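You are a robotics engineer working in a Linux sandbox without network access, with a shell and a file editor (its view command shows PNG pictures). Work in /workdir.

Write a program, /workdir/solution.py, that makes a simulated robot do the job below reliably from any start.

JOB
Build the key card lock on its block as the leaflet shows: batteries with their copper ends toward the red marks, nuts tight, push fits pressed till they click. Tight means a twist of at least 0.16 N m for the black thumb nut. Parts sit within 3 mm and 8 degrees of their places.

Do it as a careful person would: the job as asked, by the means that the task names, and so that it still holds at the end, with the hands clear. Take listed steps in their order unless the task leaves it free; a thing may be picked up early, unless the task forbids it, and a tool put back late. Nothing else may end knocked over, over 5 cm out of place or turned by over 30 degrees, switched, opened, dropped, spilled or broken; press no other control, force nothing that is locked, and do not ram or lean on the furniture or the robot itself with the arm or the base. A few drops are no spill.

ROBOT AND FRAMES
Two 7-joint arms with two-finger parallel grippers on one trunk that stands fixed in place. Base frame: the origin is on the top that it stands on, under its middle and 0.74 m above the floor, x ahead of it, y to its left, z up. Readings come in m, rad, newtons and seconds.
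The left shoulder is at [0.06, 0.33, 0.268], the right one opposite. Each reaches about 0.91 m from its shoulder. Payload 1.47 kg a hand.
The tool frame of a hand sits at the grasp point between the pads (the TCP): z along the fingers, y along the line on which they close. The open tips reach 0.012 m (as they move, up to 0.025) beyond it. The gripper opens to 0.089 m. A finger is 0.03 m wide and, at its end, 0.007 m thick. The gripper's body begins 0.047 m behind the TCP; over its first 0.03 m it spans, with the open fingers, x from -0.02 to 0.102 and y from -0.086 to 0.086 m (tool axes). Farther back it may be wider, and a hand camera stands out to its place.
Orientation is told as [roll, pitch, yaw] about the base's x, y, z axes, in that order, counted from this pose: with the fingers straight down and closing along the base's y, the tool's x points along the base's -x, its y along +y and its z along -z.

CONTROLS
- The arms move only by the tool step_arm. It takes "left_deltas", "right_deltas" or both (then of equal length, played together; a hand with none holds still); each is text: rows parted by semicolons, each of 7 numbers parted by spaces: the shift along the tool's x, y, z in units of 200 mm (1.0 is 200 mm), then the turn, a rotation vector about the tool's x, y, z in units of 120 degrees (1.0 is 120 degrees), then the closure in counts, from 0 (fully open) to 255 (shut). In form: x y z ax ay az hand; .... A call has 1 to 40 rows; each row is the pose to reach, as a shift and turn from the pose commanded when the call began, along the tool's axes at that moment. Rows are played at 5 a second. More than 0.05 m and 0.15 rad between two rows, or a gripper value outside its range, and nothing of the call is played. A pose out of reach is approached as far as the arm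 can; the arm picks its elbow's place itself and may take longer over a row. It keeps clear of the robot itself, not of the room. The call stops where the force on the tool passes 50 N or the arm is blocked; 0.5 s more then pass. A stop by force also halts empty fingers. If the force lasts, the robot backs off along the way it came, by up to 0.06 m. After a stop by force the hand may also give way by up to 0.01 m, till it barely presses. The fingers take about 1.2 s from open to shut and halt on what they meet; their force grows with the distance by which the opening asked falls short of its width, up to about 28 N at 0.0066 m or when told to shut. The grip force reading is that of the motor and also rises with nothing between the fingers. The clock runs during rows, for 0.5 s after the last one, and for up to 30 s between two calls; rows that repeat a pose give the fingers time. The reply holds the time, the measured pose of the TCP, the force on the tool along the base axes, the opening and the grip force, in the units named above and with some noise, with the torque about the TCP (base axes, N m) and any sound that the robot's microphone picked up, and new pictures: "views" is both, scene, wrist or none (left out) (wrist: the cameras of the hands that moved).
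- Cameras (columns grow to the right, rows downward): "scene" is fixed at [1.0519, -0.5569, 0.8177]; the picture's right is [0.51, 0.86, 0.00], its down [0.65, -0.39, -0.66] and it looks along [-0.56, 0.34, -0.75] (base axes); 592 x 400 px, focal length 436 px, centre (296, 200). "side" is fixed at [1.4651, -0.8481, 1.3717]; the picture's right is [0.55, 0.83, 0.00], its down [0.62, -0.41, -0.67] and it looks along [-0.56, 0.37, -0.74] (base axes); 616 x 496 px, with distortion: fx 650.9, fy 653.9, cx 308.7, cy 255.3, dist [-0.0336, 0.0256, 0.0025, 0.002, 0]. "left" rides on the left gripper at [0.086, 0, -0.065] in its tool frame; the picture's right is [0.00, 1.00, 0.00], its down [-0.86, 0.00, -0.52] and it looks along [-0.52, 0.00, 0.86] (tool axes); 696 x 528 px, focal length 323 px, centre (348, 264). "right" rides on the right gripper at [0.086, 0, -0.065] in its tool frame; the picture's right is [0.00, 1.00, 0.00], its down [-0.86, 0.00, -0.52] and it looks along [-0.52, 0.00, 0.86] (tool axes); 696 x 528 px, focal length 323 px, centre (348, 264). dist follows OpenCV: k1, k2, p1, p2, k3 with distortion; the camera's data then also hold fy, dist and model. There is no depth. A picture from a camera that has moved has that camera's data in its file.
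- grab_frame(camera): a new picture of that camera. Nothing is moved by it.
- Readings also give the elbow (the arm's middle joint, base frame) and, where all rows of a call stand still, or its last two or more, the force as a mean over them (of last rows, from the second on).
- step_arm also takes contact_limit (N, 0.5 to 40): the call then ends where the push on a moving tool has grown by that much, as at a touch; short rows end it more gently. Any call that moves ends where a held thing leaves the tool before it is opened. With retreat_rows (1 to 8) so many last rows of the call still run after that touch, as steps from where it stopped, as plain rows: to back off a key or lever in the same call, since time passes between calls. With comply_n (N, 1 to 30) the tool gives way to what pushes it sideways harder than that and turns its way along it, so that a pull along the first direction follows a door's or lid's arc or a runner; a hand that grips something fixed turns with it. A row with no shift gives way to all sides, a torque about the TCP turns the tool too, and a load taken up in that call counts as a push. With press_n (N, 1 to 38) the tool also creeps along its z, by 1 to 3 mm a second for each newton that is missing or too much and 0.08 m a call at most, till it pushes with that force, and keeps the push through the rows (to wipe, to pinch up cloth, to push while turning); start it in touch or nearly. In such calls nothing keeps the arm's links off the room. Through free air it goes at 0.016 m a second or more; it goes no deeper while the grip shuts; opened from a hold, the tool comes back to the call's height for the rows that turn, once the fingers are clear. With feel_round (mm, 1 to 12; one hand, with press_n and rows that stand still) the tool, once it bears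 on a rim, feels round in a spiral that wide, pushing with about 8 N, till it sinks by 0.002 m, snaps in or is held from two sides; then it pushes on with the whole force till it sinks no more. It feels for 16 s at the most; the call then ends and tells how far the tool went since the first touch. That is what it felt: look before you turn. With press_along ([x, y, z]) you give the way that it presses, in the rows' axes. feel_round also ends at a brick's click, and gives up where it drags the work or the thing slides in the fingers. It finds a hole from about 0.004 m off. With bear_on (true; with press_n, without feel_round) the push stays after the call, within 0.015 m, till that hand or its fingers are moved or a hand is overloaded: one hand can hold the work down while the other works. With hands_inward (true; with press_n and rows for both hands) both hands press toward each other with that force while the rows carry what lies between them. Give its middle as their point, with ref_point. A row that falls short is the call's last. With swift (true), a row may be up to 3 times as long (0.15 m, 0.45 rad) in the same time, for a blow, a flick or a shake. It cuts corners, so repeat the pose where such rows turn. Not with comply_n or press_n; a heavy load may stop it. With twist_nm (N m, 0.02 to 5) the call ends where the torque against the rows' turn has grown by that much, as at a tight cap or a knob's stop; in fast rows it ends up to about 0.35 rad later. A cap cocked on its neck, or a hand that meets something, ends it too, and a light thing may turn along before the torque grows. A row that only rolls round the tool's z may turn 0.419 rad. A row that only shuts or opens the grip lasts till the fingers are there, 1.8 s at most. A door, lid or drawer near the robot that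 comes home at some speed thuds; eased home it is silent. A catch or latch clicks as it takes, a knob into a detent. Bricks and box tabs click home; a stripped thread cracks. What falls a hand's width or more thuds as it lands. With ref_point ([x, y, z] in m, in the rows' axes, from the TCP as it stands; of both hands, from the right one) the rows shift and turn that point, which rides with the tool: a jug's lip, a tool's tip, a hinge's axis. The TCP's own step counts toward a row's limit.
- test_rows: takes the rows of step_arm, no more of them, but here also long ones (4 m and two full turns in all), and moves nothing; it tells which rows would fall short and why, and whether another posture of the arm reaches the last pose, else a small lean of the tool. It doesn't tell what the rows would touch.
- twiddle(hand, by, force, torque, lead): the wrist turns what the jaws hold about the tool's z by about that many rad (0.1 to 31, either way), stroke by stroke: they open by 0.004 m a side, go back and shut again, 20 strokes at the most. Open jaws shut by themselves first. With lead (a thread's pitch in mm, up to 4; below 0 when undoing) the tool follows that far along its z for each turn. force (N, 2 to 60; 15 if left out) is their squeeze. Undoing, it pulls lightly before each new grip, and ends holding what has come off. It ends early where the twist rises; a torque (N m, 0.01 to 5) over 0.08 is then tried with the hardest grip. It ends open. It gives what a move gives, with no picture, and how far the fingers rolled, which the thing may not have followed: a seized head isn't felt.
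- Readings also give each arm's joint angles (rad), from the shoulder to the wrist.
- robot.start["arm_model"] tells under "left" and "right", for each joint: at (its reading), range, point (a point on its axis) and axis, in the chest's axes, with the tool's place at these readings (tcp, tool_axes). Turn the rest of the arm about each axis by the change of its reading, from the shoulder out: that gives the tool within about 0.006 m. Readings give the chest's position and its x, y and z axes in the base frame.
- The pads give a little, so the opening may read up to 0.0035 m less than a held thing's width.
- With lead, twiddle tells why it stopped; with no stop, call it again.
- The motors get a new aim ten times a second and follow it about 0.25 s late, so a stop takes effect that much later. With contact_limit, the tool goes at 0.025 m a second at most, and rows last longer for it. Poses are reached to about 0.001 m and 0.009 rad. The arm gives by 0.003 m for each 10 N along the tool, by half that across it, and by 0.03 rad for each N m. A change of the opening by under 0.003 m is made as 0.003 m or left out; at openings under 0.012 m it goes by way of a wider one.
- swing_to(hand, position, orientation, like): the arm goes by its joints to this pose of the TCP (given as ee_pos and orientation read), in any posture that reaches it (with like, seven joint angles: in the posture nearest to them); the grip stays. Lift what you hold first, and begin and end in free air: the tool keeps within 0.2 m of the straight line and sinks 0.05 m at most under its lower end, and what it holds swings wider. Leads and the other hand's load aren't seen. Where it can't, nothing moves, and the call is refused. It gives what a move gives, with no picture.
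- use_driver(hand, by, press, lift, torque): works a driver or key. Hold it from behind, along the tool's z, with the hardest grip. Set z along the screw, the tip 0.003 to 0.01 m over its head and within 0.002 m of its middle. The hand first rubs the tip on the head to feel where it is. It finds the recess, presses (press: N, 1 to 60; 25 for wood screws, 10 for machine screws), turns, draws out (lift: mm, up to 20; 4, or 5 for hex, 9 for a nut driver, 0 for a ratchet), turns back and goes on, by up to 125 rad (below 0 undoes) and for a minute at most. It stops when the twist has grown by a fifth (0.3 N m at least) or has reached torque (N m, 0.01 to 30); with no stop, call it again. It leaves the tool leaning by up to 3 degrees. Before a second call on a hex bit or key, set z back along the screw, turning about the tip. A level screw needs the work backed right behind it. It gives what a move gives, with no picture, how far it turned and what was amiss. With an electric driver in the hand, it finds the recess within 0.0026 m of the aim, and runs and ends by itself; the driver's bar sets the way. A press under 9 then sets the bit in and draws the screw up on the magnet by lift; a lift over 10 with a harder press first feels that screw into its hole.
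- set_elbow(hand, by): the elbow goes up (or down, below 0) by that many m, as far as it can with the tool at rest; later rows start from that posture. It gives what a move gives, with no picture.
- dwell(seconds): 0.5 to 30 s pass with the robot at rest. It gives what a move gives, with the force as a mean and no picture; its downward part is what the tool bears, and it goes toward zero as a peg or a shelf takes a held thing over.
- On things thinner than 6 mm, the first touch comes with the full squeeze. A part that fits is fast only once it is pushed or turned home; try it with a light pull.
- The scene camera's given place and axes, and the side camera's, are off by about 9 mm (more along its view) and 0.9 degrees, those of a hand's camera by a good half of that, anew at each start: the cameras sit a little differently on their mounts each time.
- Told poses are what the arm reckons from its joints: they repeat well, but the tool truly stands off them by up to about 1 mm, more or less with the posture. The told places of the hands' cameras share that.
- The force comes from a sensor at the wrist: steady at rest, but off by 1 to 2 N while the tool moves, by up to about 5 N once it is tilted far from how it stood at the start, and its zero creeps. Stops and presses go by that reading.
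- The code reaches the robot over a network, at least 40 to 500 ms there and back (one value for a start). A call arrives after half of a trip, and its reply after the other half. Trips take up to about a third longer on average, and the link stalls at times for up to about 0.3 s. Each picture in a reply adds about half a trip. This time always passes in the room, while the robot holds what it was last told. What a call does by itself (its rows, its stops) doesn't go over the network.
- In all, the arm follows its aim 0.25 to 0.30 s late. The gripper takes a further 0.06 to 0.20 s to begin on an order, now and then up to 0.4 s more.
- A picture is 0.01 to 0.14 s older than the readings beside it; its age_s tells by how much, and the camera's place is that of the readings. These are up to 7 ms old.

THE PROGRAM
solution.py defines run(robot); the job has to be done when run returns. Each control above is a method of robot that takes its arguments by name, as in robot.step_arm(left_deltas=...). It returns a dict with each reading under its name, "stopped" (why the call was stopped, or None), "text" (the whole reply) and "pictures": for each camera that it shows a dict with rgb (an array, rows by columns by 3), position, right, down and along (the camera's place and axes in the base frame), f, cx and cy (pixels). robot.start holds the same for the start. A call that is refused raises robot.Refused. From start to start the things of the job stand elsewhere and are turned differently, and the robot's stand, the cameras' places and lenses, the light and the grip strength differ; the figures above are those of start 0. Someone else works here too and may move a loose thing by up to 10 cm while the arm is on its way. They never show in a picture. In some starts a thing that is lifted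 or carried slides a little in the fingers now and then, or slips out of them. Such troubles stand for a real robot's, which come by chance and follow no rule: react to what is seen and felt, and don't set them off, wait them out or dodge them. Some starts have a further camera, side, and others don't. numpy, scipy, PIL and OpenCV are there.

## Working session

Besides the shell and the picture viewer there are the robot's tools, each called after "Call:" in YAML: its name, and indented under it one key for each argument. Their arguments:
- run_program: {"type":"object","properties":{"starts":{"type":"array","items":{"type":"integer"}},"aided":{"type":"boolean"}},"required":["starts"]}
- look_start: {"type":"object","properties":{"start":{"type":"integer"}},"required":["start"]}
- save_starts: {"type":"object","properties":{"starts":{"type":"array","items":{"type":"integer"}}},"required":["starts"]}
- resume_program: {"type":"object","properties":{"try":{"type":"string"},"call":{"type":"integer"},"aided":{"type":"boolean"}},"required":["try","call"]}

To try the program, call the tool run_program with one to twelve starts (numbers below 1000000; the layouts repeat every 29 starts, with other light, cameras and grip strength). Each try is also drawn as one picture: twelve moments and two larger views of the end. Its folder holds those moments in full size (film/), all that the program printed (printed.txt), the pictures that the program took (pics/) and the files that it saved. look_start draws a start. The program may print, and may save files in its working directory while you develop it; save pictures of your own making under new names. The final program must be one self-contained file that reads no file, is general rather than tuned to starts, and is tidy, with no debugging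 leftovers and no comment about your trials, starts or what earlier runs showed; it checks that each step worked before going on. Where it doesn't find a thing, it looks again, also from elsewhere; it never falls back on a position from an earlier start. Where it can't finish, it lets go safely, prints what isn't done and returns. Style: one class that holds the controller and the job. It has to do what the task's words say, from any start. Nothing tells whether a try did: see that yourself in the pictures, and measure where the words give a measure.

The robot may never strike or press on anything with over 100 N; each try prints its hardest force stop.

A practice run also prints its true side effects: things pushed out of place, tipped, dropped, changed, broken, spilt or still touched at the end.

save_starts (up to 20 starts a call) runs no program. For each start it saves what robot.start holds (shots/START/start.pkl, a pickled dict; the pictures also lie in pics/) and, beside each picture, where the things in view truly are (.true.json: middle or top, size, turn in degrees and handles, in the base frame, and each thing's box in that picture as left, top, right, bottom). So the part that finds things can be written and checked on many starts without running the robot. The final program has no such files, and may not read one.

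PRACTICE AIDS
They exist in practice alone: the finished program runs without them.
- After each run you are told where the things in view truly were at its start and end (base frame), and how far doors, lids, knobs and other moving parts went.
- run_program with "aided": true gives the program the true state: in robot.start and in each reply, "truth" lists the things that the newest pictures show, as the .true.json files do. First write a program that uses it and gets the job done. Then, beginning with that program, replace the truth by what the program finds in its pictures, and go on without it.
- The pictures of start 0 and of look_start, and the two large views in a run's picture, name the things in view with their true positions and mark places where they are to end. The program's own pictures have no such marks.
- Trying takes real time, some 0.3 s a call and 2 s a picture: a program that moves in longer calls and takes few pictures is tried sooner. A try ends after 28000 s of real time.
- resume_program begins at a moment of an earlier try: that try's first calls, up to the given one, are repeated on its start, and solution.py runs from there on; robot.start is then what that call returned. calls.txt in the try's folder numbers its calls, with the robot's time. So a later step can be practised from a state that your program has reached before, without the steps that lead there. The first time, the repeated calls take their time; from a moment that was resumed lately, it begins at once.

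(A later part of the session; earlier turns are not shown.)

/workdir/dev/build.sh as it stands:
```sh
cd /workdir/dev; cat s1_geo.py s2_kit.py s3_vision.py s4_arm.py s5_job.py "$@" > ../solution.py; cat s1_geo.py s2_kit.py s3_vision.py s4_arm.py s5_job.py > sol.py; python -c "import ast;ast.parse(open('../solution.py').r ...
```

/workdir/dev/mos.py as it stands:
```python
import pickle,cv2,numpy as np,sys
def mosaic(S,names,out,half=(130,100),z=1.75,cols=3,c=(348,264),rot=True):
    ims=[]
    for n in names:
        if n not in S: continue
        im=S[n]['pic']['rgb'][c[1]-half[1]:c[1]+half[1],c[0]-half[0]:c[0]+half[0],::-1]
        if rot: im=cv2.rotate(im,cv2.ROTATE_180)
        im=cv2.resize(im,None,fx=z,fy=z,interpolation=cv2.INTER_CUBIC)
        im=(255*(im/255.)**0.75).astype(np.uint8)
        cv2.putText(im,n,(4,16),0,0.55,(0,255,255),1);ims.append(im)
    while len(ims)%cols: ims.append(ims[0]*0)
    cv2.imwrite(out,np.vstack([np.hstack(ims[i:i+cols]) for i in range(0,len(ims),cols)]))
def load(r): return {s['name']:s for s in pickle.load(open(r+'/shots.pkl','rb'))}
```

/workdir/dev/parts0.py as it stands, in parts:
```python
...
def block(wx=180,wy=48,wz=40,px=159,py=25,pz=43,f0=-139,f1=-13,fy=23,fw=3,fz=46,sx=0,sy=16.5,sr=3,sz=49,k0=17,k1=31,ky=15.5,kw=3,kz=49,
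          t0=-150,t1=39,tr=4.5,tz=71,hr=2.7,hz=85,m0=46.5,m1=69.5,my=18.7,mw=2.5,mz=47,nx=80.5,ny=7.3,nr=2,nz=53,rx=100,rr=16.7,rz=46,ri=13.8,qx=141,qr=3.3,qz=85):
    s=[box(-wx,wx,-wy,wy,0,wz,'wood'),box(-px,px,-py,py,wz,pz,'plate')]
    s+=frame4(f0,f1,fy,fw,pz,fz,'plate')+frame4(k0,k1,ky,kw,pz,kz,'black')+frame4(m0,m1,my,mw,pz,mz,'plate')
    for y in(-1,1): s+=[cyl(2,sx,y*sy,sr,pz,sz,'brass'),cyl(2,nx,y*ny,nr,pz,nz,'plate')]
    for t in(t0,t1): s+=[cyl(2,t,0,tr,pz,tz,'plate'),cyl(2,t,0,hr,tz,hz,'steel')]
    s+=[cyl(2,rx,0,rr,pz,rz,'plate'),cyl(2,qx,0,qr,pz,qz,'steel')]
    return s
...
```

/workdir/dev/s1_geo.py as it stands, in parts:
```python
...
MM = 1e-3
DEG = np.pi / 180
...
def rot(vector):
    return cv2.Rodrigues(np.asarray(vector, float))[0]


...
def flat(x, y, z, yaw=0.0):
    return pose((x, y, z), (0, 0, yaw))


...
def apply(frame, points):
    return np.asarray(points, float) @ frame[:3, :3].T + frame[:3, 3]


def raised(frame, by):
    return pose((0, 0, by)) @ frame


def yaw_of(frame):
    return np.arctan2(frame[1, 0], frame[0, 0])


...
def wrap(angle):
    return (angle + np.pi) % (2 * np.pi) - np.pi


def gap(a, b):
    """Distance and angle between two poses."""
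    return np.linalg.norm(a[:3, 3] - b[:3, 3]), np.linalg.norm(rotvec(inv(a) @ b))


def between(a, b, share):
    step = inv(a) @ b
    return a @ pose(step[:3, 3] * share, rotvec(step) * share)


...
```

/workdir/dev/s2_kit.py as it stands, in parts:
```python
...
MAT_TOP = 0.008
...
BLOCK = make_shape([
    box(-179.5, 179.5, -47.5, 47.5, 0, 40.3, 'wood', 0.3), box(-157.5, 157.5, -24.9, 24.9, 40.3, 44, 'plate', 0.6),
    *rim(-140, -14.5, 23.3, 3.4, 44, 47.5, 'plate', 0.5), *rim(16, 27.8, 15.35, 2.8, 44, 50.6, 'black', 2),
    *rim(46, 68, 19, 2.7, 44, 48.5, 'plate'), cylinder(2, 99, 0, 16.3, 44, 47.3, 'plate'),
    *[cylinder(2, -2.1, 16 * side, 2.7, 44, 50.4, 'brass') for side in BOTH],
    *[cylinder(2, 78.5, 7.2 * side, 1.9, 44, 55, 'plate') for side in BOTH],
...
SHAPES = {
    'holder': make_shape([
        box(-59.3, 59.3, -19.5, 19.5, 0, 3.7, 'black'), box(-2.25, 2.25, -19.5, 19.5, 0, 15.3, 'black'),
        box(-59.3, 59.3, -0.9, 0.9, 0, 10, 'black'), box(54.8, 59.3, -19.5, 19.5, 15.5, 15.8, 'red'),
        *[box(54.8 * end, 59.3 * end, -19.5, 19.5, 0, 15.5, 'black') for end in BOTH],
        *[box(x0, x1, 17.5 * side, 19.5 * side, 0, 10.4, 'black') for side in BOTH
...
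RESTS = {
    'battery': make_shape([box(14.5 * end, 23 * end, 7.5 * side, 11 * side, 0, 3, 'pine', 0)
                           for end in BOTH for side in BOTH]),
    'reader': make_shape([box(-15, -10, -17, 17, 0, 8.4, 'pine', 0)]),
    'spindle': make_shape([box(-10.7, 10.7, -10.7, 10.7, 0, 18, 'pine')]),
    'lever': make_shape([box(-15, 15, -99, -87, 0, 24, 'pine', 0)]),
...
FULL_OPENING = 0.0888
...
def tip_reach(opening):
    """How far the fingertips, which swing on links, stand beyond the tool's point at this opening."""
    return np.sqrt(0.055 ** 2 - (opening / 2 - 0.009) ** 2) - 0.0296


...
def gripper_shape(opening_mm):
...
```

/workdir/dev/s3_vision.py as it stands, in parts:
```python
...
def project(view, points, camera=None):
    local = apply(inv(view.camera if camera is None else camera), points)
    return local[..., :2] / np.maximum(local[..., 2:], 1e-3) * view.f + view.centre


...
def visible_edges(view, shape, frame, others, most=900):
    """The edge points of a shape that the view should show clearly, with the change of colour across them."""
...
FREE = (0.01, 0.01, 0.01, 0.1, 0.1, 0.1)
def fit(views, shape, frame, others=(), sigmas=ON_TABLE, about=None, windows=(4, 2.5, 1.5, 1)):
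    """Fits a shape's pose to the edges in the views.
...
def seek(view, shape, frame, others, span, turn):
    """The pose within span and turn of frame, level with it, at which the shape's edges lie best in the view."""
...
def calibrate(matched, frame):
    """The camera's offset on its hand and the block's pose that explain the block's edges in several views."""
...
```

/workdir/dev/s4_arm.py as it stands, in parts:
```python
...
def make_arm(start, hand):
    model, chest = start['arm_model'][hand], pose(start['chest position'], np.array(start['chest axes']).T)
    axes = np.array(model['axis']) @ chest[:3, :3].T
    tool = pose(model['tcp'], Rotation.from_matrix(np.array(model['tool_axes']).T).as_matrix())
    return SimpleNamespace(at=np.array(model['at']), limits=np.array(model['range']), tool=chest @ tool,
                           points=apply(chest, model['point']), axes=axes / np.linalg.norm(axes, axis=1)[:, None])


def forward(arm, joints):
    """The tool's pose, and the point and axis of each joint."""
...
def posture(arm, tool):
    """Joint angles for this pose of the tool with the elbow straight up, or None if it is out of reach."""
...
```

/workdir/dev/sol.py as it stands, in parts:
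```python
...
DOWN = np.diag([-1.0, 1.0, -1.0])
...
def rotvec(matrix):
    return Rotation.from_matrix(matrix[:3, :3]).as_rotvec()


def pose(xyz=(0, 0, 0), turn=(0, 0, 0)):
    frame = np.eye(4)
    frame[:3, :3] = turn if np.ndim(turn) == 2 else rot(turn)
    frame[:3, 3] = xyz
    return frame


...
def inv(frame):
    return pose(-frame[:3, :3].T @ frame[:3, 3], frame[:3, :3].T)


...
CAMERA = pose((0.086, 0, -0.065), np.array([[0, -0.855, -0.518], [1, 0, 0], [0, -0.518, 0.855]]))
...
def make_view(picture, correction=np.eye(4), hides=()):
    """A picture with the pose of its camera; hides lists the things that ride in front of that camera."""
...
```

View /workdir/start0/pics/000_scene.png

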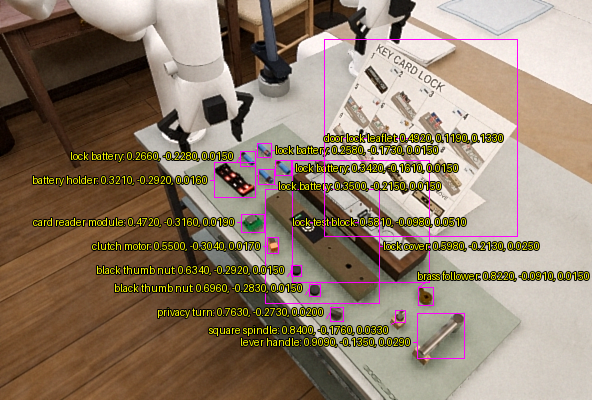

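```bash
cd /workdir/dev; python -c "
from mos import *
S=load('../runs/006_start0')
print(list(S))
import json
print(json.dumps(json.load(open('../shots/0/pics/000_scene.true.json')))[:3000])
"; ls ../runs; ls ../runs/006_start0 ../runs/008_start0
```

```text
['L', 'L2', 'L3', 'L4', 'L7', 'L6', 'L5', 'bat_90_0', 'bat2_90_0', 'hold_90_0', 'read_90_0', 'mot_90_0', 'nut_90_0', 'turn_90_0', 'b2_90_0', 'b1_90_0', 'b0_90_0', 'c0_90_0', 'c1_90_0', 'bat_90_31', 'bat2_90_31', 'hold_90_31', 'read_90_31', 'mot_90_31', 'nut_90_31', 'turn_90_31', 'b3_90_31', 'b2_90_31', 'b1_90_31', 'b0_90_31', 'c0_90_31', 'c1_90_31', 'bat_90_60', 'bat2_90_60', 'hold_90_60', 'read_90_60', 'mot_90_60', 'nut_90_60', 'b3_90_60', 'b2_90_60', 'b1_90_60', 'b0_90_60', 'c0_90_60', 'c1_90_60', 'bat_180_31', 'hold_180_31', 'read_180_31', 'mot_180_31', 'nut_180_31', 'turn_180_31', 'b3_180_31', 'b2_180_31', 'b1_180_31', 'b0_180_31', 'c0_180_31', 'c1_180_31', 'read_180_0', 'mot_180_0', 'nut_180_0', 'turn_180_0', 'spin_180_0', 'lev_180_0', 'fol_180_0', 'b3_180_0', 'b2_180_0', 'b1_180_0', 'b0_180_0', 'c0_180_0', 'c1_180_0', 'bat_270_31', 'bat2_270_31', 'hold_270_31', 'read_270_31', 'mot_270_31', 'nut_270_31', 'turn_270_31', 'b3_270_31', 'b2_270_31', 'b1_270_31', 'b0_270_31', 'c0_270_31', 'c1_270_31', 'bat_340_31', 'bat2_340_31', 'hold_340_31', 'read_340_31', 'mot_340_31', 'nut_340_31', 'b3_340_31', 'b2_340_31', 'b1_340_31', 'b0_340_31', 'c0_340_31', 'c1_340_31', 'bat_340_60', 'read_340_60', 'mot_340_60', 'nut_340_60', 'turn_340_60', 'spin_340_60', 'fol_340_60', 'b3_340_60', 'b2_340_60', 'b1_340_60', 'b0_340_60', 'c0_340_60', 'c1_340_60']
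{"time_s": 0.0, "things": [{"name": "lock test block", "centre": [0.581, -0.098, 0.051], "size": [0.36, 0.096, 0.085], "yaw": 8.0, "tilt": 0, "foot_top_z": [0.008, 0.093], "box": [292, 160, 429, 282]}, {"name": "brass follower", "centre": [0.822, -0.091, 0.015], "size": [0.037, 0.026, 0.013], "yaw": -12.0, "tilt": 0, "foot_top_z": [0.008, 0.021], "box": [418, 287, 433, 305]}, {"name": "square spindle", "centre": [0.84, -0.176, 0.033], "size": [0.017, 0.017, 0.051], "yaw": 8.0, "tilt": 0, "foot_top_z": [0.008, 0.059], "box": [395, 310, 405, 322]}, {"name": "lock cover", "centre": [0.598, -0.213, 0.025], "size": [0.324, 0.058, 0.034], "yaw": 8.0, "tilt": 0, "foot_top_z": [0.008, 0.042], "box": [265, 189, 379, 303]}, {"name": "battery holder", "centre": [0.321, -0.292, 0.016], "size": [0.118, 0.039, 0.016], "yaw": 12.0, "tilt": 0, "foot_top_z": [0.008, 0.024], "box": [214, 162, 255, 197]}, {"name": "lock battery", "centre": [0.258, -0.173, 0.015], "size": [0.05, 0.014, 0.014], "yaw": 8.0, "tilt": 15, "foot_top_z": [0.006, 0.024], "box": [257, 143, 271, 157]}, {"name": "lock battery", "centre": [0.342, -0.161, 0.015], "size": [0.05, 0.014, 0.014], "yaw": -172.0, "tilt": 15, "foot_top_z": [0.006, 0.024], "box": [275, 160, 291, 175]}, {"name": "lock battery", "centre": [0.266, -0.228, 0.015], "size": [0.05, 0.014, 0.014], "yaw": -172.0, "tilt": 15, "foot_top_z": [0.006, 0.024], "box": [240, 151, 255, 166]}, {"name": "lock battery", "centre": [0.35, -0.215, 0.015], "size": [0.05, 0.014, 0.014], "yaw": 8.0, "tilt": 15, "foot_top_z": [0.006, 0.024], "box": [258, 169, 274, 184]}, {"name": "card reader module", "centre": [0.472, -0.316, 0.019], "size": [0.036, 0.042, 0.019], "yaw": 8.0, "tilt": 0, "foot_top_z": [0.01, 0.029], "box": [241, 214, 264, 232]}, {"name": "clutch motor", "centre":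 [0.55, -0.304, 0.017], "size": [0.016, 0.032, 0.018], "yaw": 78.0, "tilt": 0, "foot_top_z": [0.008, 0.026], "box": [267, 237, 278, 253]}, {"name": "black thumb nut", "centre": [0.634, -0.292, 0.015], "size": [0.022, 0.022, 0.014], "yaw": 8.0, "tilt": 0, "foot_top_z": [0.008, 0.022], "box": [291, 265, 301, 276]}, {"name": "black thumb nut", "centre": [0.696, -0.283, 0.015], "size": [0.022, 0.022, 0.014], "yaw": 8.0, "tilt": 0, "foot_top_z": [0.008, 0.022], "box": [309, 284, 320, 296]}, {"name": "lever handle", "centre": [0.909, -0.135, 0.029], "size": [0.024, 0.122, 0.042], "yaw": 8.0, "tilt": 0, "foot_top_z": [0.008, 0.05], "box": [417, 313, 464, 358]}, {"name": "privacy turn", "centre": [0.763, -0.273, 0.02], "size": [0.026, 0.025, 0.023], "yaw": 38.0, "tilt": 0, "foot_top_z": [0.008, 0.031], "box": [330, 307, 343, 321]}, {"name": "door lock leaflet", "centre": [0.492, 0.119, 0.133], "size": [0.42, 0.193, 0.265], "yaw": 5.0, "tilt": 0, "foot_top_z": [0.0, 0.265], "box": [324, 39, 517, 236]}]}
003_start6
004_start0
005_start0
006_start0
007_start0
008_start0
../runs/006_start0:
calls.txt
film
film.png
pics
printed.txt
shots.pkl
solution.py

../runs/008_start0:
calls.txt
film
film.png
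pics
printed.txt
solution.py
```

```bash
cd /workdir/dev; python -c "
from mos import *
S=load('../runs/006_start0')
mosaic(S,['b0_90_31','b1_90_31','b2_90_31','b3_90_31','hold_90_0','bat_90_31','read_90_31','mot_90_31','c0_90_31'],'/tmp/m1.png',half=(170,120),z=1.4)
mosaic(S,['nut_90_31','turn_90_31','fol_180_0','spin_180_0','lev_180_0','b2_90_60'],'/tmp/m2.png',half=(170,120),z=1.4)
cv2.imwrite('/tmp/L.png',S['L2']['pic']['rgb'][:,:,::-1])
"
```

```text
(no output)
```

View /tmp/m1.png

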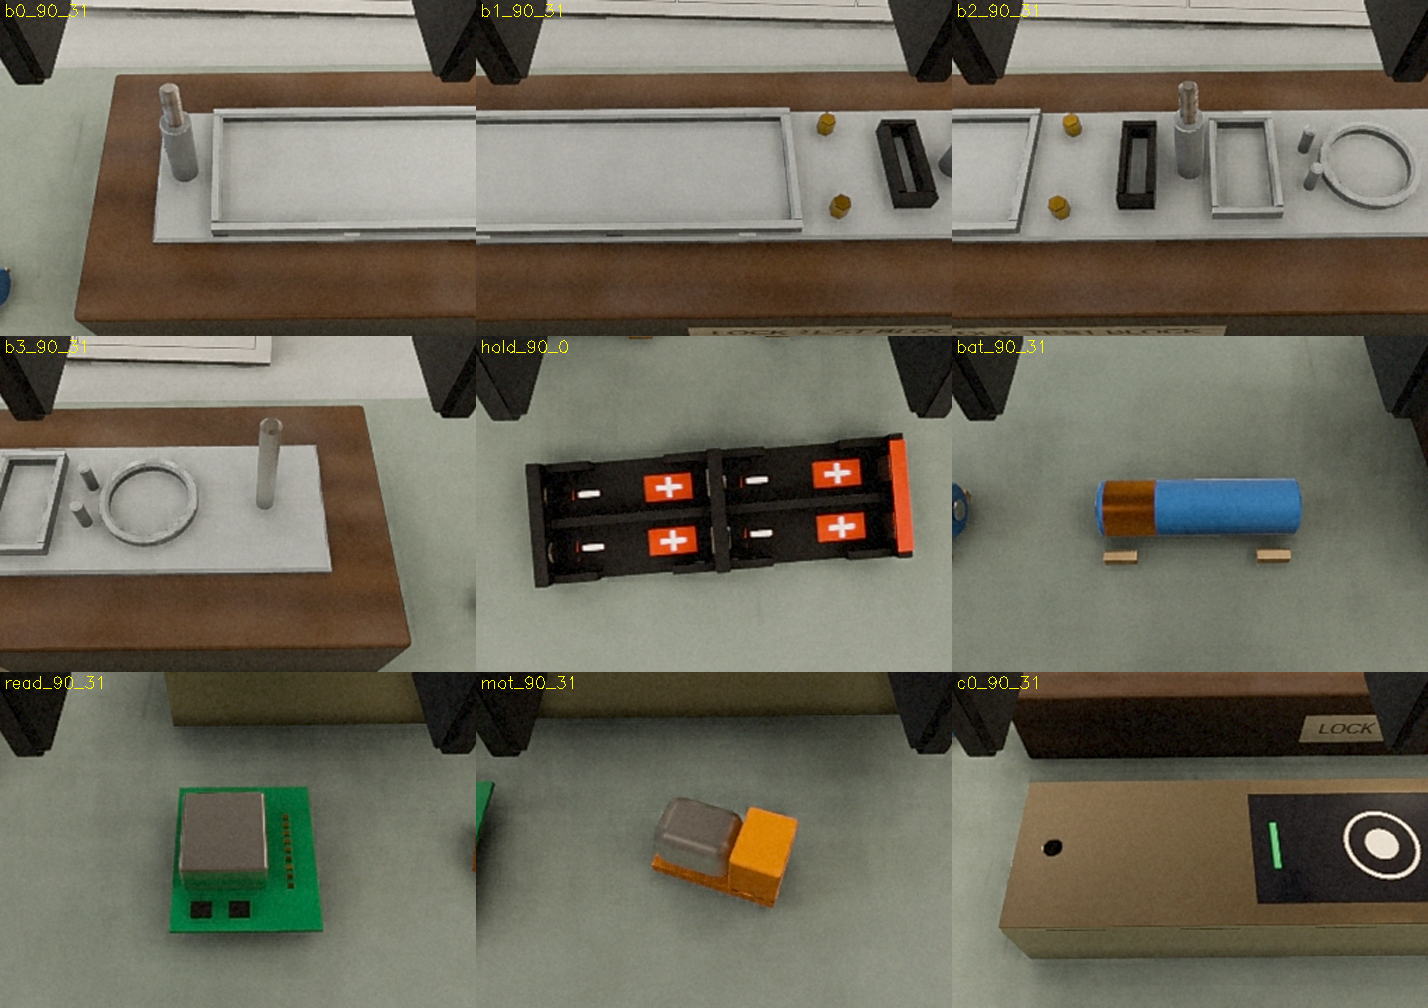

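View /tmp/m2.png

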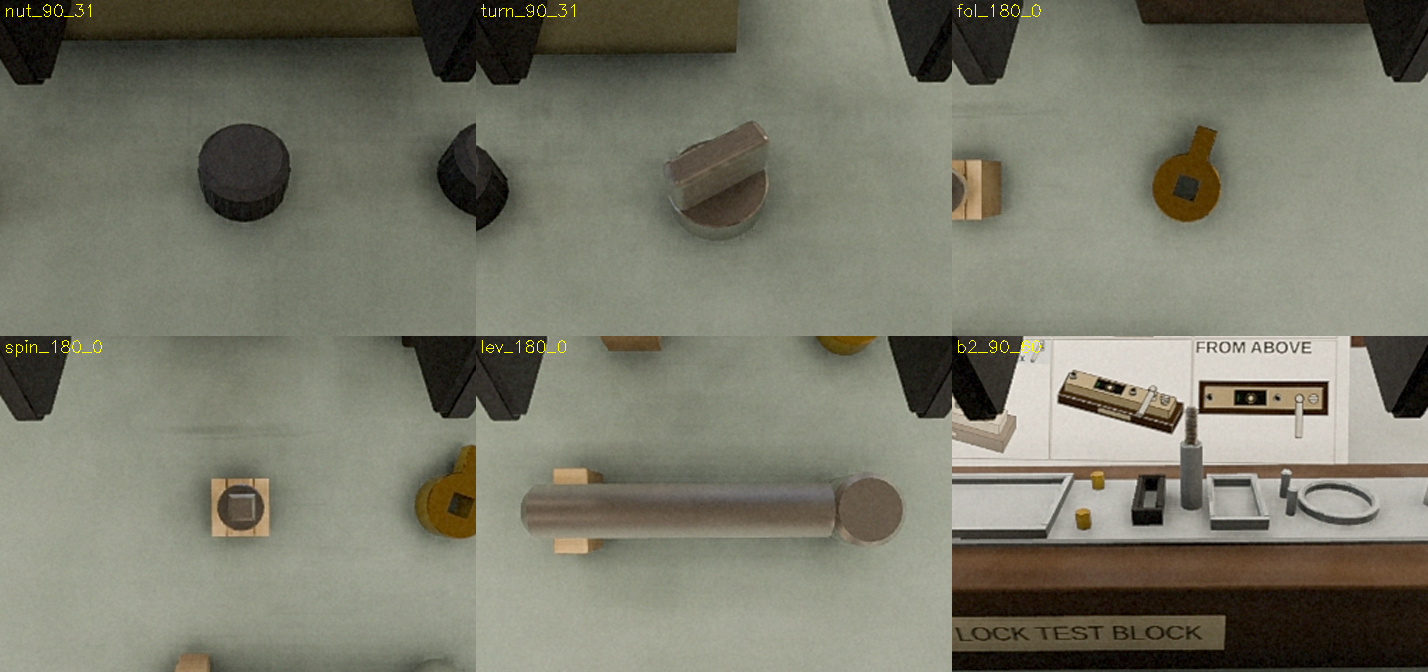

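```bash
cd /workdir/dev; python -c "
from sol import *
import pickle
np.set_printoptions(precision=4,suppress=True,linewidth=200)
for n in [0,1,2,3,4,5,9,20,22]:
    s=pickle.load(open(f'../shots/{n}/start.pkl','rb'))
    for h in ['left','right']:
        T=pose(s[h+'_ee_pos'],Rotation.from_euler('xyz',s[h+'_orientation']).as_matrix()@DOWN)
        p=s['pictures'][h]; v=make_view(p)
        D=inv(CAMERA)@inv(T)@v.told
        print(n,h,D[:3,3]*1000,rotvec(D),p['f'],p['cx'],p['cy'],p['rgb'].shape,p.get('dist'))
print(s.keys()); print(p.keys(), p['right'],p['position'])
"; cat ../runs/008_start0/calls.txt | head -20
```

```text
0 left [-0.6716  0.6839 -0.4873] [ 0.0012  0.0003 -0.0002] 323.3 348.0 264.0 (528, 696, 3) None
0 right [-0.1731 -1.2807  1.008 ] [ 0.0021 -0.0009 -0.0003] 323.3 348.0 264.0 (528, 696, 3) None
1 left [-0.4     0.4974 -0.0493] [ 0.002  -0.0003  0.0007] 323.3 348.0 264.0 (528, 696, 3) None
1 right [ 0.     -1.29    0.9717] [ 0.0017 -0.0004  0.0002] 323.3 348.0 264.0 (528, 696, 3) None
2 left [-0.6     0.2228  0.0181] [ 0.0001 -0.      0.0001] 323.3 348.0 264.0 (528, 696, 3) None
2 right [-0.1867 -1.3754  0.92  ] [ 0.0003  0.0002 -0.0003] 323.3 348.0 264.0 (528, 696, 3) None
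3 left [-0.4     0.2409 -0.2047] [ 0.0016  0.     -0.0005] 323.3 348.0 264.0 (528, 696, 3) None
3 right [ 0.1    -1.3418  1.0572] [ 0.0012 -0.0002 -0.0015] 323.3 348.0 264.0 (528, 696, 3) None
4 left [-0.3282  0.3438 -0.3761] [ 0.0015  0.0003 -0.0003] 323.3 348.0 264.0 (528, 696, 3) None
4 right [ 0.3267 -1.4029  1.1063] [ 0.0008 -0.0013 -0.001 ] 323.3 348.0 264.0 (528, 696, 3) None
5 left [-0.5     0.5155 -0.2721] [ 0.0032  0.0005 -0.0007] 323.3 348.0 264.0 (528, 696, 3) None
5 right [ 0.1    -1.1009  0.8525] [ 0.0042  0.0002 -0.0005] 323.3 348.0 264.0 (528, 696, 3) None
9 left [-0.4     0.3445 -0.3757] [ 0.0013 -0.0001  0.0004] 323.3 348.0 264.0 (528, 696, 3) None
9 right [-0.1    -1.1346  0.7152] [ 0.0014 -0.0003  0.0007] 323.3 348.0 264.0 (528, 696, 3) None
20 left [-0.3     0.2253 -0.5648] [ 0.0009  0.0003 -0.0013] 323.3 348.0 264.0 (528, 696, 3) None
20 right [ 0.     -1.6863  1.4329] [ 0.0004  0.0005 -0.0005] 323.3 348.0 264.0 (528, 696, 3) None
22 left [-0.4714  0.568  -0.3572] [ 0.0023 -0.0001 -0.0006] 323.3 348.0 264.0 (528, 696, 3) None
22 right [ 0.     -1.2045  1.0235] [ 0.002  -0.0004 -0.0008] 323.3 348.0 264.0 (528, 696, 3) None
dict_keys(['stopped', 'text', 'time_s', 'left_ee_pos', 'left_orientation', 'left_force', 'left_moment', 'left_gripper_width', 'left_grip_force', 'left_joint angles', 'left_elbow', 'right_ee_pos', 'right_orientation', 'right_force', 'right_moment', 'right_gripper_width', 'right_grip_force', 'right_joint angles', 'right_elbow', 'chest position', 'chest axes', 'pictures', 'arm_model'])
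dict_keys(['position', 'right', 'down', 'along', 'f', 'cx', 'cy', 'age_s', 'rgb']) [-0.0004  1.     -0.0008] [ 0.4001 -0.0645  0.4162]
1 3.9 s swing_to
2 5.1 s step_arm
3 5.9 s step_arm
4 6.7 s step_arm
5 7.5 s step_arm
6 8.3 s step_arm
7 9.1 s step_arm
8 9.8 s step_arm
9 10.6 s step_arm
10 11.4 s step_arm
11 12.2 s step_arm
12 13.0 s step_arm
13 13.8 s step_arm
14 14.6 s step_arm
15 15.4 s step_arm
16 16.2 s step_arm
17 17.0 s step_arm
18 17.8 s step_arm
19 18.6 s step_arm
20 19.4 s step_arm
```

```bash
cd /workdir/dev; python -c "
from sol import *
from mos import *
np.set_printoptions(precision=2,suppress=True,linewidth=200)
S=load('../runs/006_start0')
for n in list(S)[::5]:
    s=S[n]; T=pose(*s['pose']); v=make_view(s['pic'])
    D=inv(T)@v.told
    print(n.ljust(12),(D[:3,3]-CAMERA[:3,3])*1000, T[:3,:3]@(D[:3,3]-CAMERA[:3,3])*1000,rotvec(inv(CAMERA)@D)*1000, s['pic']['age_s'])
"
```

```text
L            [0.68 0.09 1.7 ] [-0.12  0.2  -1.82] [ 0.7  -0.43  0.15] 0.052
L6           [0.55 0.09 1.66] [-0.12  0.3  -1.72] [ 0.8  -0.84 -0.11] 0.034
read_90_0    [0.72 0.15 1.45] [ 0.04 -1.37 -0.87] [ 0.7  -0.29  1.42] 0.036
b1_90_0      [0.6  0.12 1.78] [ 0.09 -1.44 -1.21] [ 0.61 -0.72 -1.36] 0.052
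bat2_90_31   [0.82 0.02 1.65] [ 0.09 -0.82 -1.64] [ 0.25 -1.53 -0.18] 0.048
turn_90_31   [0.38 0.05 1.95] [ 0.   -0.39 -1.94] [ 0.59  0.33 -0.11] 0.022
c0_90_31     [ 0.84 -0.39  1.85] [ 0.5  -0.79 -1.84] [0.85 0.39 0.31] 0.031
read_90_60   [ 0.77 -0.18  1.62] [ 0.17  0.13 -1.79] [ 1.51 -0.72  0.82] 0.045
b1_90_60     [0.59 0.17 1.48] [-0.19  0.17 -1.58] [ 1.7  -0.12 -0.55] 0.051
hold_180_31  [ 0.99 -0.05  1.57] [ 0.97  0.19 -1.57] [ 0.61  0.02 -0.54] 0.032
b3_180_31    [ 0.79 -0.14  1.77] [ 0.77  0.25 -1.77] [ 0.58 -0.16 -0.4 ] 0.036
c1_180_31    [0.66 0.04 1.87] [ 0.67  0.05 -1.87] [ 0.55  0.32 -0.33] 0.03
spin_180_0   [ 0.65 -0.09  1.33] [ 1.21  0.27 -0.8 ] [1.65 0.54 0.36] 0.05
b1_180_0     [0.92 0.05 1.67] [ 1.63  0.2  -0.96] [ 1.64 -0.44  0.62] 0.029
bat2_270_31  [0.75 0.18 1.26] [ 0.07  0.78 -1.26] [ 1.31 -0.83  0.79] 0.032
turn_270_31  [1.01 0.15 1.75] [-0.01  1.04 -1.74] [0.67 0.19 1.21] 0.047
c0_270_31    [0.96 0.11 1.67] [-0.03  0.98 -1.66] [ 1.81 -0.85  0.65] 0.051
read_340_31  [0.52 0.15 1.66] [-0.49  0.26 -1.66] [ 1.   -0.51  0.41] 0.03
b1_340_31    [0.85 0.35 1.55] [-0.77  0.52 -1.54] [ 0.32 -1.16  0.58] 0.035
read_340_60  [ 0.69 -0.22  1.78] [ 0.2  -0.27 -1.89] [ 1.32 -1.33  0.57] 0.042
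fol_340_60   [0.68 0.08 2.02] [ 0.39 -0.   -2.1 ] [-0.58 -2.21 -0.13] 0.029
c0_340_60    [ 0.63 -0.03  1.58] [ 0.2  -0.07 -1.69] [ 1.43 -1.29  0.65] 0.038
```

```bash
cd /workdir/dev; cat > s5_job.py <<'EOF'
# ---------------------------------------------------------------- the job

HANDS = ('left', 'right')
TRAVEL = 0.17

SEATS = {
    'holder': [(-77.2, 0, 44)], 'reader': [(11, 0, 42.1)], 'motor': [(57, 0, 44)], 'follower': [(99, 0, 44)],
    'battery': [(-77.2 + x, y, 47.7) for x in (-28.55, 28.55) for y in (-9.05, 9.05)],
    'spindle': [(99, 0, 44)], 'cover': [(0, 0, 40.3)], 'nut': [(-149.4, 0, 74.3), (39, 0, 74.3)],
    'turn': [(138, 0, 74.3)], 'lever': [(99, 0, 74.3)],
}


def pointing(yaw, lean=0.0, roll=0.0):
    """The tool's axes when it points down, leaning about its y and then rolling about its x."""
    return rot((0, 0, yaw)) @ DOWN @ rot((0, lean, 0)) @ rot((roll, 0, 0))


def line(start, end, step=0.035, turn=0.12):
    distance, angle = gap(start, end)
    count = max(1, int(np.ceil(max(distance / step, angle / turn))))
    return [between(start, end, k / count) for k in range(1, count + 1)]


class LockBuilder:
    def __init__(self, robot):
        self.robot, self.reply, self.arms = robot, robot.start, {}
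        for hand in HANDS:
            self.hand, self.arms[hand] = hand, make_arm(robot.start, hand)
            vars(self.arm).update(aim=self.tool(), readings=1, opening=FULL_OPENING, correction=np.eye(4))
        self.block, self.parts, self.held = None, [], None

    # ------------------------------------------------------------ moving

    @property
    def arm(self):
        return self.arms[self.hand]

    def reading(self, name):
        return np.array(self.reply[f'{self.hand}_{name}'])

    def tool(self):
        turn = Rotation.from_euler('xyz', self.reading('orientation')).as_matrix() @ DOWN
        return pose(self.reading('ee_pos'), turn)

    def note(self, reply, aim=None):
        """Keeps track of the pose that the arm is told, from which the rows of the next call count."""
        self.reply, arm = reply, self.arm
        if aim is None or gap(aim, self.tool())[0] > 1.5 * MM or gap(aim, self.tool())[1] > 0.012:
            aim, arm.readings = self.tool(), 0
        arm.readings = min(arm.readings + 1, 8)
        arm.aim = between(aim, self.tool(), 1 / arm.readings)

    def play(self, poses, **options):
        """Runs the tool through the poses, one for each row, and tells whether nothing stopped it."""
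        counts = round(255 * (1 - self.arm.opening / FULL_OPENING))
        for first in range(0, len(poses), 40):
            steps = [inv(self.arm.aim) @ frame for frame in poses[first:first + 40]]
            rows = [' '.join(f'{value:.6f}' for value in (*step[:3, 3] / 0.2, *rotvec(step) / (120 * DEG)))
                    for step in steps]
            text = '; '.join(f'{row} {counts}' for row in rows)
            reply = self.robot.step_arm(**{self.hand + '_deltas': text}, **options)
            self.note(reply, None if reply['stopped'] or 'press_n' in options else self.arm.aim @ steps[-1])
            if reply['stopped']:
                return False
        return True

    def move(self, target, step=0.035, rest=1, **options):
        return self.play(line(self.arm.aim, target, step) + [target] * rest, **options)

    def grip(self, opening, rest=2):
        self.arm.opening = min(max(opening, 0.0), FULL_OPENING)
        self.play([self.arm.aim] * rest)
        return float(self.reading('gripper_width'))

    def swing(self, target):
        angles = Rotation.from_matrix(target[:3, :3] @ DOWN).as_euler('xyz')
        self.note(self.robot.swing_to(hand=self.hand, position=target[:3, 3].tolist(), orientation=angles.tolist(),
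                                      like=posture(self.arm, target).tolist()))

    def travel(self, target, height=TRAVEL):
        """Goes up, across by the joints' shortest way, and down to the target."""
        start, end = (raised(frame, max(0.0, height - frame[2, 3])) for frame in (self.arm.aim, target))
        here, there = posture(self.arm, start), posture(self.arm, end)
        count = int(max(np.abs(there - here).max() / 0.1, gap(start, end)[0] / 0.03)) + 1
        poses = [self.arm.aim, start] + [forward(self.arm, here + (there - here) * k / count)[0] for k in range(1, count)]
        poses += [end, target]
        return self.play([frame for a, b in zip(poses, poses[1:]) for frame in line(a, b)] + [target])

    # ------------------------------------------------------------ seeing

    def look(self):
        reply = self.robot.grab_frame(camera=self.hand)
        self.reply = {**self.reply, **reply}
        hides = [(gripper_shape(round(float(self.reading('gripper_width')) / MM)), self.tool())]
        return make_view(reply['pictures'][self.hand], self.arm.correction, hides)

    def others(self, *but):
        """What stands in the room, as far as it is known, without these parts."""
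        return [(BLOCK, self.block)] + [(part.shape, part.frame) for part in self.parts
                                        if not any(part is other for other in but)]

    def calibrate_camera(self):
        matched = []
        for yaw in (90, 180, 270, 340):
            self.travel(self.block @ pose((0, 0, 0.107), pointing(yaw * DEG)), 0.1)
            view = self.look()
            found = fit([view], BLOCK, seek(view, BLOCK, self.block, [], 0.012, 2 * DEG), [], FREE,
                        windows=(6, 4, 2.5, 1.5, 1))
            matched += found.matched
        self.arm.correction, self.block = calibrate(matched, self.block)

    def measure_block(self, view):
        found = fit([view], BLOCK, self.block, self.others()[1:], FREE)
        self.block = found.frame
        return found


EOF
cat > xdev.py <<'EOF'
# ================================================================ dev only
import pickle, os, time
np.set_printoptions(precision=2, suppress=True, linewidth=200)
TRUE_NAMES = {'battery holder': 'holder', 'lock battery': 'battery', 'card reader module': 'reader', 'clutch motor': 'motor',
              'brass follower': 'follower', 'square spindle': 'spindle', 'lock cover': 'cover', 'black thumb nut': 'nut',
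              'privacy turn': 'turn', 'lever handle': 'lever'}


class Spy:
    def __init__(s, robot, count=0):
        s.robot, s.count, s.start, s.truth, s.loud = robot, count, robot.start, robot.start.get('truth'), True
        s.Refused = robot.Refused

    def __getattr__(s, name):
        def call(**kw):
            r = getattr(s.robot, name)(**kw)
            s.count += 1
            if r.get('truth'): s.truth = r['truth']
            extra = [l for l in r['text'].split('\n') if l and not l.startswith(('left_', 'right_', 'chest', 'time_s'))]
            if name != 'grab_frame' and s.loud and (len(extra) > 1 or r.get('stopped') or name not in ('step_arm',) or 'played' not in ' '.join(extra)):
                print(f'  [{s.count} {name}]', ' | '.join(extra)[:420])
            return r
        return call


def things(truth):
    return truth['things'] if isinstance(truth, dict) else truth


def true_frame(t, shape):
    f = flat(*t['centre'], t['yaw'] * DEG)
    return f @ pose(-shape.centre)


def show(frame, ref=np.eye(4)):
    d = inv(ref) @ frame
    return '(%.2f %.2f %.2f | %.2f %.2f %.2f)' % (*d[:3, 3] / MM, *rotvec(d) / DEG)


def overlay(view, items, name, zoom=3):
    im = np.clip(view.rgb, 0, 255).astype(np.uint8)[:, :, ::-1]
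    im = (255 * (im / 255.) ** 0.75).astype(np.uint8)
    im = cv2.resize(im, None, fx=zoom, fy=zoom, interpolation=cv2.INTER_CUBIC)
    box_ = None
    for k, (shape, frame) in enumerate(items):
        e = visible_edges(view, shape, frame, [it for j, it in enumerate(items) if j != k])
        px = (e.pixel + 0.5) * zoom - 0.5
        for p in px: cv2.circle(im, (int(round(p[0])), int(round(p[1]))), 1, (255, 0, 255) if k == 0 else (0, 255, 255), -1)
        if k == 0: box_ = (project(view, apply(frame, shape.centre)) * zoom).astype(int)
    x, y = np.clip(box_[0] - 450, 0, im.shape[1] - 900), np.clip(box_[1] - 300, 0, im.shape[0] - 600)
    cv2.imwrite(name + '.jpg', cv2.rotate(im[y:y + 600, x:x + 900], cv2.ROTATE_180))


class Dev(LockBuilder):
    def __init__(s, robot, state=None):
        if state:
            vars(s).update(pickle.load(open(state, 'rb')))
            s.robot = Spy(robot, s.count)
            return
        super().__init__(Spy(robot))
        for t in things(robot.start['truth']):
            if t['name'] == 'lock test block':
                s.block = true_frame(t, BLOCK); s.block[2, 3] = MAT_TOP
            elif t['name'] in TRUE_NAMES:
                n = TRUE_NAMES[t['name']]
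                f = true_frame(t, SHAPES[n]); f[2, 3] = MAT_TOP
                s.parts.append(SimpleNamespace(name=n, shape=SHAPES[n], frame=f, seated=False))

    def checkpoint(s, name):
        s.count = s.robot.count
        pickle.dump({k: v for k, v in vars(s).items() if k != 'robot'}, open(f'cp_{name}.pkl', 'wb'))
        print(f'CHECKPOINT {name} call {s.count}')

    def part(s, name, k=0):
        return [p for p in s.parts if p.name == name][k]

    def tell(s, name, near=None):
        for t in things(s.robot.truth):
            if TRUE_NAMES.get(t['name']) == name:
                c = apply(inv(s.block), t['centre']) / MM
                if near is None or np.linalg.norm(np.array(t['centre']) - near[:3, 3]) < 0.03:
                    print('   TRUE', name, c, 'yaw %.0f' % (wrap(t['yaw'] * DEG - yaw_of(s.block)) / DEG), 'tilt', t['tilt'], t['foot_top_z'])

    def state(s, label):
        print(' ', label, 'tool', show(s.tool() @ pose(turn=DOWN), s.block), 'F', s.reading('force'), 'M', s.reading('moment'), 'w %.1f' % (s.reading('gripper_width') / MM), s.reading('grip_force'))

    def grasp_pose(s, x, y, floor, width, yaw, lean=0, roll=0):
        R = pointing(yaw * DEG, lean * DEG, roll * DEG)
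        z = floor + 15 * abs(R[2, 0]) + (width / 2 + 7) * abs(R[2, 1])
        return pose(np.array([x, y, z]) * MM - R[:, 2] * tip_reach(width * MM), R)

    def pick(s, part, grasp, width, extra=16, up=0.04, squeeze=8):
        s.arm.opening = (width + extra) * MM
        s.travel(raised(part.frame @ grasp, up))
        view = s.look()
        others = s.others(part) + ([(RESTS[part.name], part.frame)] if part.name in RESTS else [])
        f = fit([view], part.shape, seek(view, part.shape, part.frame, others, 0.005, 6 * DEG), others)
        print(part.name, 'found', show(f.frame, s.block), 'share %.2f' % f.share)
        overlay(view, [(part.shape, f.frame)], f'pick_{part.name}')
        part.frame = f.frame
        s.move(raised(part.frame @ grasp, 0.02), rest=0)
        s.move(part.frame @ grasp, contact_limit=8)
        s.grip((width - squeeze) * MM, 4)
        s.state('gripped')
        s.held = inv(s.tool()) @ part.frame
        s.move(raised(s.arm.aim, 0.03), 0.01)

    def above(s, part, seat, up, height=TRAVEL):
        s.travel(raised(s.block @ seat, up) @ inv(s.held), height)
        return s.recheck(part)

    def recheck(s, part):
        view = s.look()
        part.frame = s.tool() @ s.held
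        f = fit([view], part.shape, part.frame, s.others(part), (0.002, 0.0003, 0.0005, 0.005, 0.03, 0.005), about=s.tool())
        print(part.name, 'in hand moved', show(f.frame, part.frame), 'share %.2f' % f.share)
        part.frame = f.frame
        s.held = inv(s.tool()) @ part.frame
        old = s.block
        b = s.measure_block(view)
        print('  block moved', show(s.block, old), 'share %.2f' % b.share)
        overlay(view, [(part.shape, part.frame)] + s.others(part), f'hand_{part.name}')
        return view

    def where(s, part, label):
        part.frame = s.tool() @ s.held
        print(' ', label, part.name, show(part.frame, s.block), 'F', s.reading('force'), 'M', s.reading('moment'), 'w %.1f' % (s.reading('gripper_width') / MM))

    def press(s, force, rows=10, **kw):
        along = s.arm.aim[:3, :3].T @ np.array([0, 0, -1.0])
        return s.play([s.arm.aim] * rows, press_n=force, press_along=along.round(4).tolist(), **kw)

    def verify(s, part, seat, name=None):
        view = s.look()
        s.measure_block(view)
        f = fit([view], part.shape, s.block @ seat, s.others(part), (0.002, 0.002, 0.002, 0.03, 0.03, 0.03))
        part.frame = f.frame
        print(part.name, 'lies', show(f.frame, s.block), 'share %.2f' % f.share)
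        overlay(view, [(part.shape, part.frame)] + s.others(part), name or f'end_{part.name}')
        s.tell(part.name, part.frame)


def seat_of(name, k=0):
    return pose(np.array(SEATS[name][k]) * MM)


EOF
cat > /tmp/x1.py <<'EOF'
def run(robot):
    d = Dev(robot)
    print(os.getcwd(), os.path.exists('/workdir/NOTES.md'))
    d.hand = 'left'
    d.move(raised(d.arm.aim, 0.08))
    d.swing(pose((0.25, 0.55, 0.40), pointing(np.pi)))
    d.hand = 'right'
    d.swing(d.block @ pose((0, 0, 0.2), pointing(90 * DEG)))
    d.calibrate_camera()
    print('corr', show(d.arm.correction), 'block', show(d.block))
    d.checkpoint('cal')
    p = d.part('holder'); seat = seat_of('holder')
    d.pick(p, d.grasp_pose(0, 0, 4.5, 39, 180), 39)
    d.above(p, seat, 0.015)
    d.checkpoint('holder_above')
    d.move(raised(d.block @ seat, 0.007) @ inv(d.held))
    d.where(p, 'over')
    d.move(raised(d.block @ seat, -0.004) @ inv(d.held), 0.002, contact_limit=4)
    d.where(p, 'touch')
    for f in (8, 16, 25, 36):
        d.press(f)
        d.where(p, f'press {f}')
    d.move(d.tool())
    d.where(p, 'relaxed')
    d.grip(0.055, 4)
    d.move(raised(d.arm.aim, 0.04))
    d.verify(p, seat)
    d.checkpoint('holder')
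EOF
sh build.sh xdev.py /tmp/x1.py
```

```text
(no output)
```

Call:
run_program:
  starts: [0]
  aided: true

```text
start 0: the program ran to its end; ended at 62 s after 29 calls; force stops 0; side effects: none; picture: runs/009_start0/film.png
truly, at the start (base frame, m): lock test block middle [0.581, -0.098, 0.051], turned 8.0 degrees; brass follower middle [0.822, -0.091, 0.015], turned -12.0 degrees; square spindle middle [0.84, -0.176, 0.033], turned 8.0 degrees; lock cover middle [0.598, -0.213, 0.025], turned 8.0 degrees; battery holder middle [0.321, -0.292, 0.016], turned 12.0 degrees; lock battery middle [0.258, -0.173, 0.015], turned 8.0 degrees; lock battery middle [0.342, -0.161, 0.015], turned -172.0 degrees; lock battery middle [0.266, -0.228, 0.015], turned -172.0 degrees; lock battery middle [0.35, -0.215, 0.015], turned 8.0 degrees; card reader module middle [0.472, -0.316, 0.019], turned 8.0 degrees; clutch motor middle [0.55, -0.304, 0.017], turned 78.0 degrees; black thumb nut middle [0.634, -0.292, 0.015], turned 8.0 degrees; black thumb nut middle [0.696, -0.283, 0.015], turned 8.0 degrees; lever handle middle [0.909, -0.135, 0.029], turned 8.0 degrees; privacy turn middle [0.763, -0.273, 0.02], turned 38.0 degrees; door lock leaflet middle [0.492, 0.119, 0.133], turned 5.0 degrees
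truly, at the end (base frame, m): lock test block middle [0.581, -0.097, 0.051], turned 8.0 degrees; brass follower middle [0.822, -0.091, 0.015], turned -12.0 degrees; square spindle middle [0.84, -0.176, 0.033], turned 8.0 degrees; lock cover middle [0.598, -0.213, 0.025], turned 8.0 degrees; battery holder middle [0.505, -0.109, 0.059], turned 8.0 degrees; lock battery middle [0.259, -0.173, 0.015], turned 8.0 degrees; lock battery middle [0.342, -0.161, 0.015], turned -172.0 degrees; lock battery middle [0.266, -0.227, 0.015], turned -172.0 degrees; lock battery middle [0.351, -0.215, 0.015], turned 8.0 degrees; card reader module middle [0.472, -0.316, 0.019], turned 8.0 degrees; clutch motor middle [0.55, -0.304, 0.017], turned 78.0 degrees; black thumb nut middle [0.635, -0.292, 0.015], turned 8.0 degrees; black thumb nut middle [0.696, -0.283, 0.015], turned 8.0 degrees; lever handle middle [0.91, -0.135, 0.029], turned 8.0 degrees; privacy turn middle [0.763, -0.273, 0.02], turned 38.0 degrees; door lock kit board middle [0.592, -0.172, 0.016], turned 8.0 degrees
00 | 0.00 0.00 4.03) share 0.91
  [14 step_arm] right joints allow a turn about the tool's z of: [1.571, -3.84]
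  [15 step_arm] right joints allow a turn about the tool's z of: [1.047, -2.967]
  [16 step_arm] right joints allow a turn about the tool's z of: [1.047, -2.967]
  gripped tool (-286.07 -154.74 28.70 | -0.01 0.18 -176.05) F [ 0.3 -0.3  0.1] M [ 0.03  0.04 -0.02] w 39.2 26.9
  [17 step_arm] right joints allow a turn about the tool's z of: [1.92, -3.84]
  [18 step_arm] right joints allow a turn about the tool's z of: [3.491, -3.316]
holder in hand moved (-0.41 0.01 0.70 | 0.08 0.06 -0.16) share 0.85
  block moved (0.05 0.46 -0.02 | -0.01 -0.03 0.03) share 0.82
CHECKPOINT holder_above call 19
  [20 step_arm] right joints allow a turn about the tool's z of: [3.491, -3.316]
  over holder (-77.57 0.37 50.76 | -0.20 0.09 -0.17) F [-0.1  0.  -0.1] M [-0.01 -0.02 -0.01] w 39.2
  [21 step_arm] right joints allow a turn about the tool's z of: [3.491, -3.316] | stopped in row 5 (right hand): the force on the tool changed by as much as was asked; the commanded pose now lies on the row's line, as far along as the tool got
  touch holder (-77.52 0.09 44.96 | -0.14 0.09 -0.17) F [-0.7 -0.5  0.7] M [0.07 0.04 0.  ] w 39.2
  [22 step_arm] right joints allow a turn about the tool's z of: [3.491, -3.316]
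  press 8 holder (-77.42 0.13 44.76 | -0.03 0.09 -0.17) F [-3.3 -1.1  7. ] M [0.03 0.06 0.02] w 39.2
  [23 step_arm] right joints allow a turn about the tool's z of: [3.491, -3.316]
  press 16 holder (-77.19 0.30 44.66 | -0.03 0.09 -0.05) F [-10.7  -3.5  18.5] M [0.07 0.06 0.08] w 39.2
  [24 step_arm] right joints allow a turn about the tool's z of: [3.491, -3.316] | heard: snap
  press 25 holder (-77.56 0.25 43.86 | -0.03 0.21 -0.17) F [-13.2  -4.5  24.8] M [-0.09  0.22  0.06] w 39.2
  [25 step_arm] right joints allow a turn about the tool's z of: [3.491, -3.316]
  press 36 holder (-77.26 0.20 43.56 | -0.03 0.21 -0.28) F [-18.4  -5.8  36.1] M [-0.14  0.27  0.01] w 38.8
  [26 step_arm] right joints allow a turn about the tool's z of: [3.491, -3.316]
  relaxed holder (-77.15 0.29 43.56 | -0.03 0.21 -0.28) F [-17.9  -5.6  35.8] M [-0.14  0.31  0.  ] w 38.8
  [27 step_arm] right joints allow a turn about the tool's z of: [3.491, -3.316]
  [28 step_arm] right joints allow a turn about the tool's z of: [3.491, -3.316]
holder lies (-77.69 0.01 44.00 | 0.07 -0.24 -0.05) share 0.87
   TRUE holder [-78.29  -0.87  51.22] yaw -0 tilt 0 [0.051, 0.067]
CHECKPOINT holder call 29
```

```bash
cd /workdir; head -c 1500 runs/009_start0/printed.txt; ls runs/009_start0; python -c "
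import cv2,numpy as np
ims=[cv2.imread(f'runs/009_start0/{n}.jpg') for n in ['pick_holder','hand_holder','end_holder']]
ims=[cv2.resize(i,None,fx=0.8,fy=0.8,interpolation=cv2.INTER_AREA) for i in ims]
cv2.imwrite('/tmp/m.png',np.vstack([np.hstack(ims[:2]),np.hstack([ims[2],ims[2]*0])]))"
```

```text
/workdir/runs/009_start0 True
  [1 step_arm] left joints allow a turn about the tool's z of: [0.524, -5.585]
  [2 swing_to] 
  [3 swing_to] 
  [4 step_arm] right joints allow a turn about the tool's z of: [1.745, -5.411]
  [6 step_arm] right joints allow a turn about the tool's z of: [3.316, -3.84]
  [8 step_arm] right joints allow a turn about the tool's z of: [4.887, -2.269]
  [10 step_arm] right joints allow a turn about the tool's z of: [6.109, -1.047]
corr (0.55 3.17 -3.88 | -0.25 0.22 0.12) block (581.40 -97.17 8.00 | 0.00 0.00 8.46)
CHECKPOINT cal call 11
  [12 step_arm] right joints allow a turn about the tool's z of: [2.443, -3.84]
holder found (-285.98 -154.44 0.00 | 0.00 0.00 4.03) share 0.91
  [14 step_arm] right joints allow a turn about the tool's z of: [1.571, -3.84]
  [15 step_arm] right joints allow a turn about the tool's z of: [1.047, -2.967]
  [16 step_arm] right joints allow a turn about the tool's z of: [1.047, -2.967]
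  gripped tool (-286.07 -154.74 28.70 | -0.01 0.18 -176.05) F [ 0.3 -0.3  0.1] M [ 0.03  0.04 -0.02] w 39.2 26.9
  [17 step_arm] right joints allow a turn about the tool's z of: [1.92, -3.84]
  [18 step_arm] right joints allow a turn about the tool's z of: [3.491, -3.316]
holder in hand moved (-0.41 0.01 0.70 | 0.08 0.06 -0.16) share 0.85
  block moved (0.05 0.46 -0.02 | -0.01 -0.03 0.03) share 0.82
CHECKPOINT holder_above call 19
  [20 step_arm] right joints allow a turn about the tool's z of: [3.491, -3.316]
  over holder (-77.57 0.37 50calls.txt
cp_cal.pkl
cp_holder.pkl
cp_holder_above.pkl
end_holder.jpg
film
film.png
hand_holder.jpg
pick_holder.jpg
pics
printed.txt
solution.py
```

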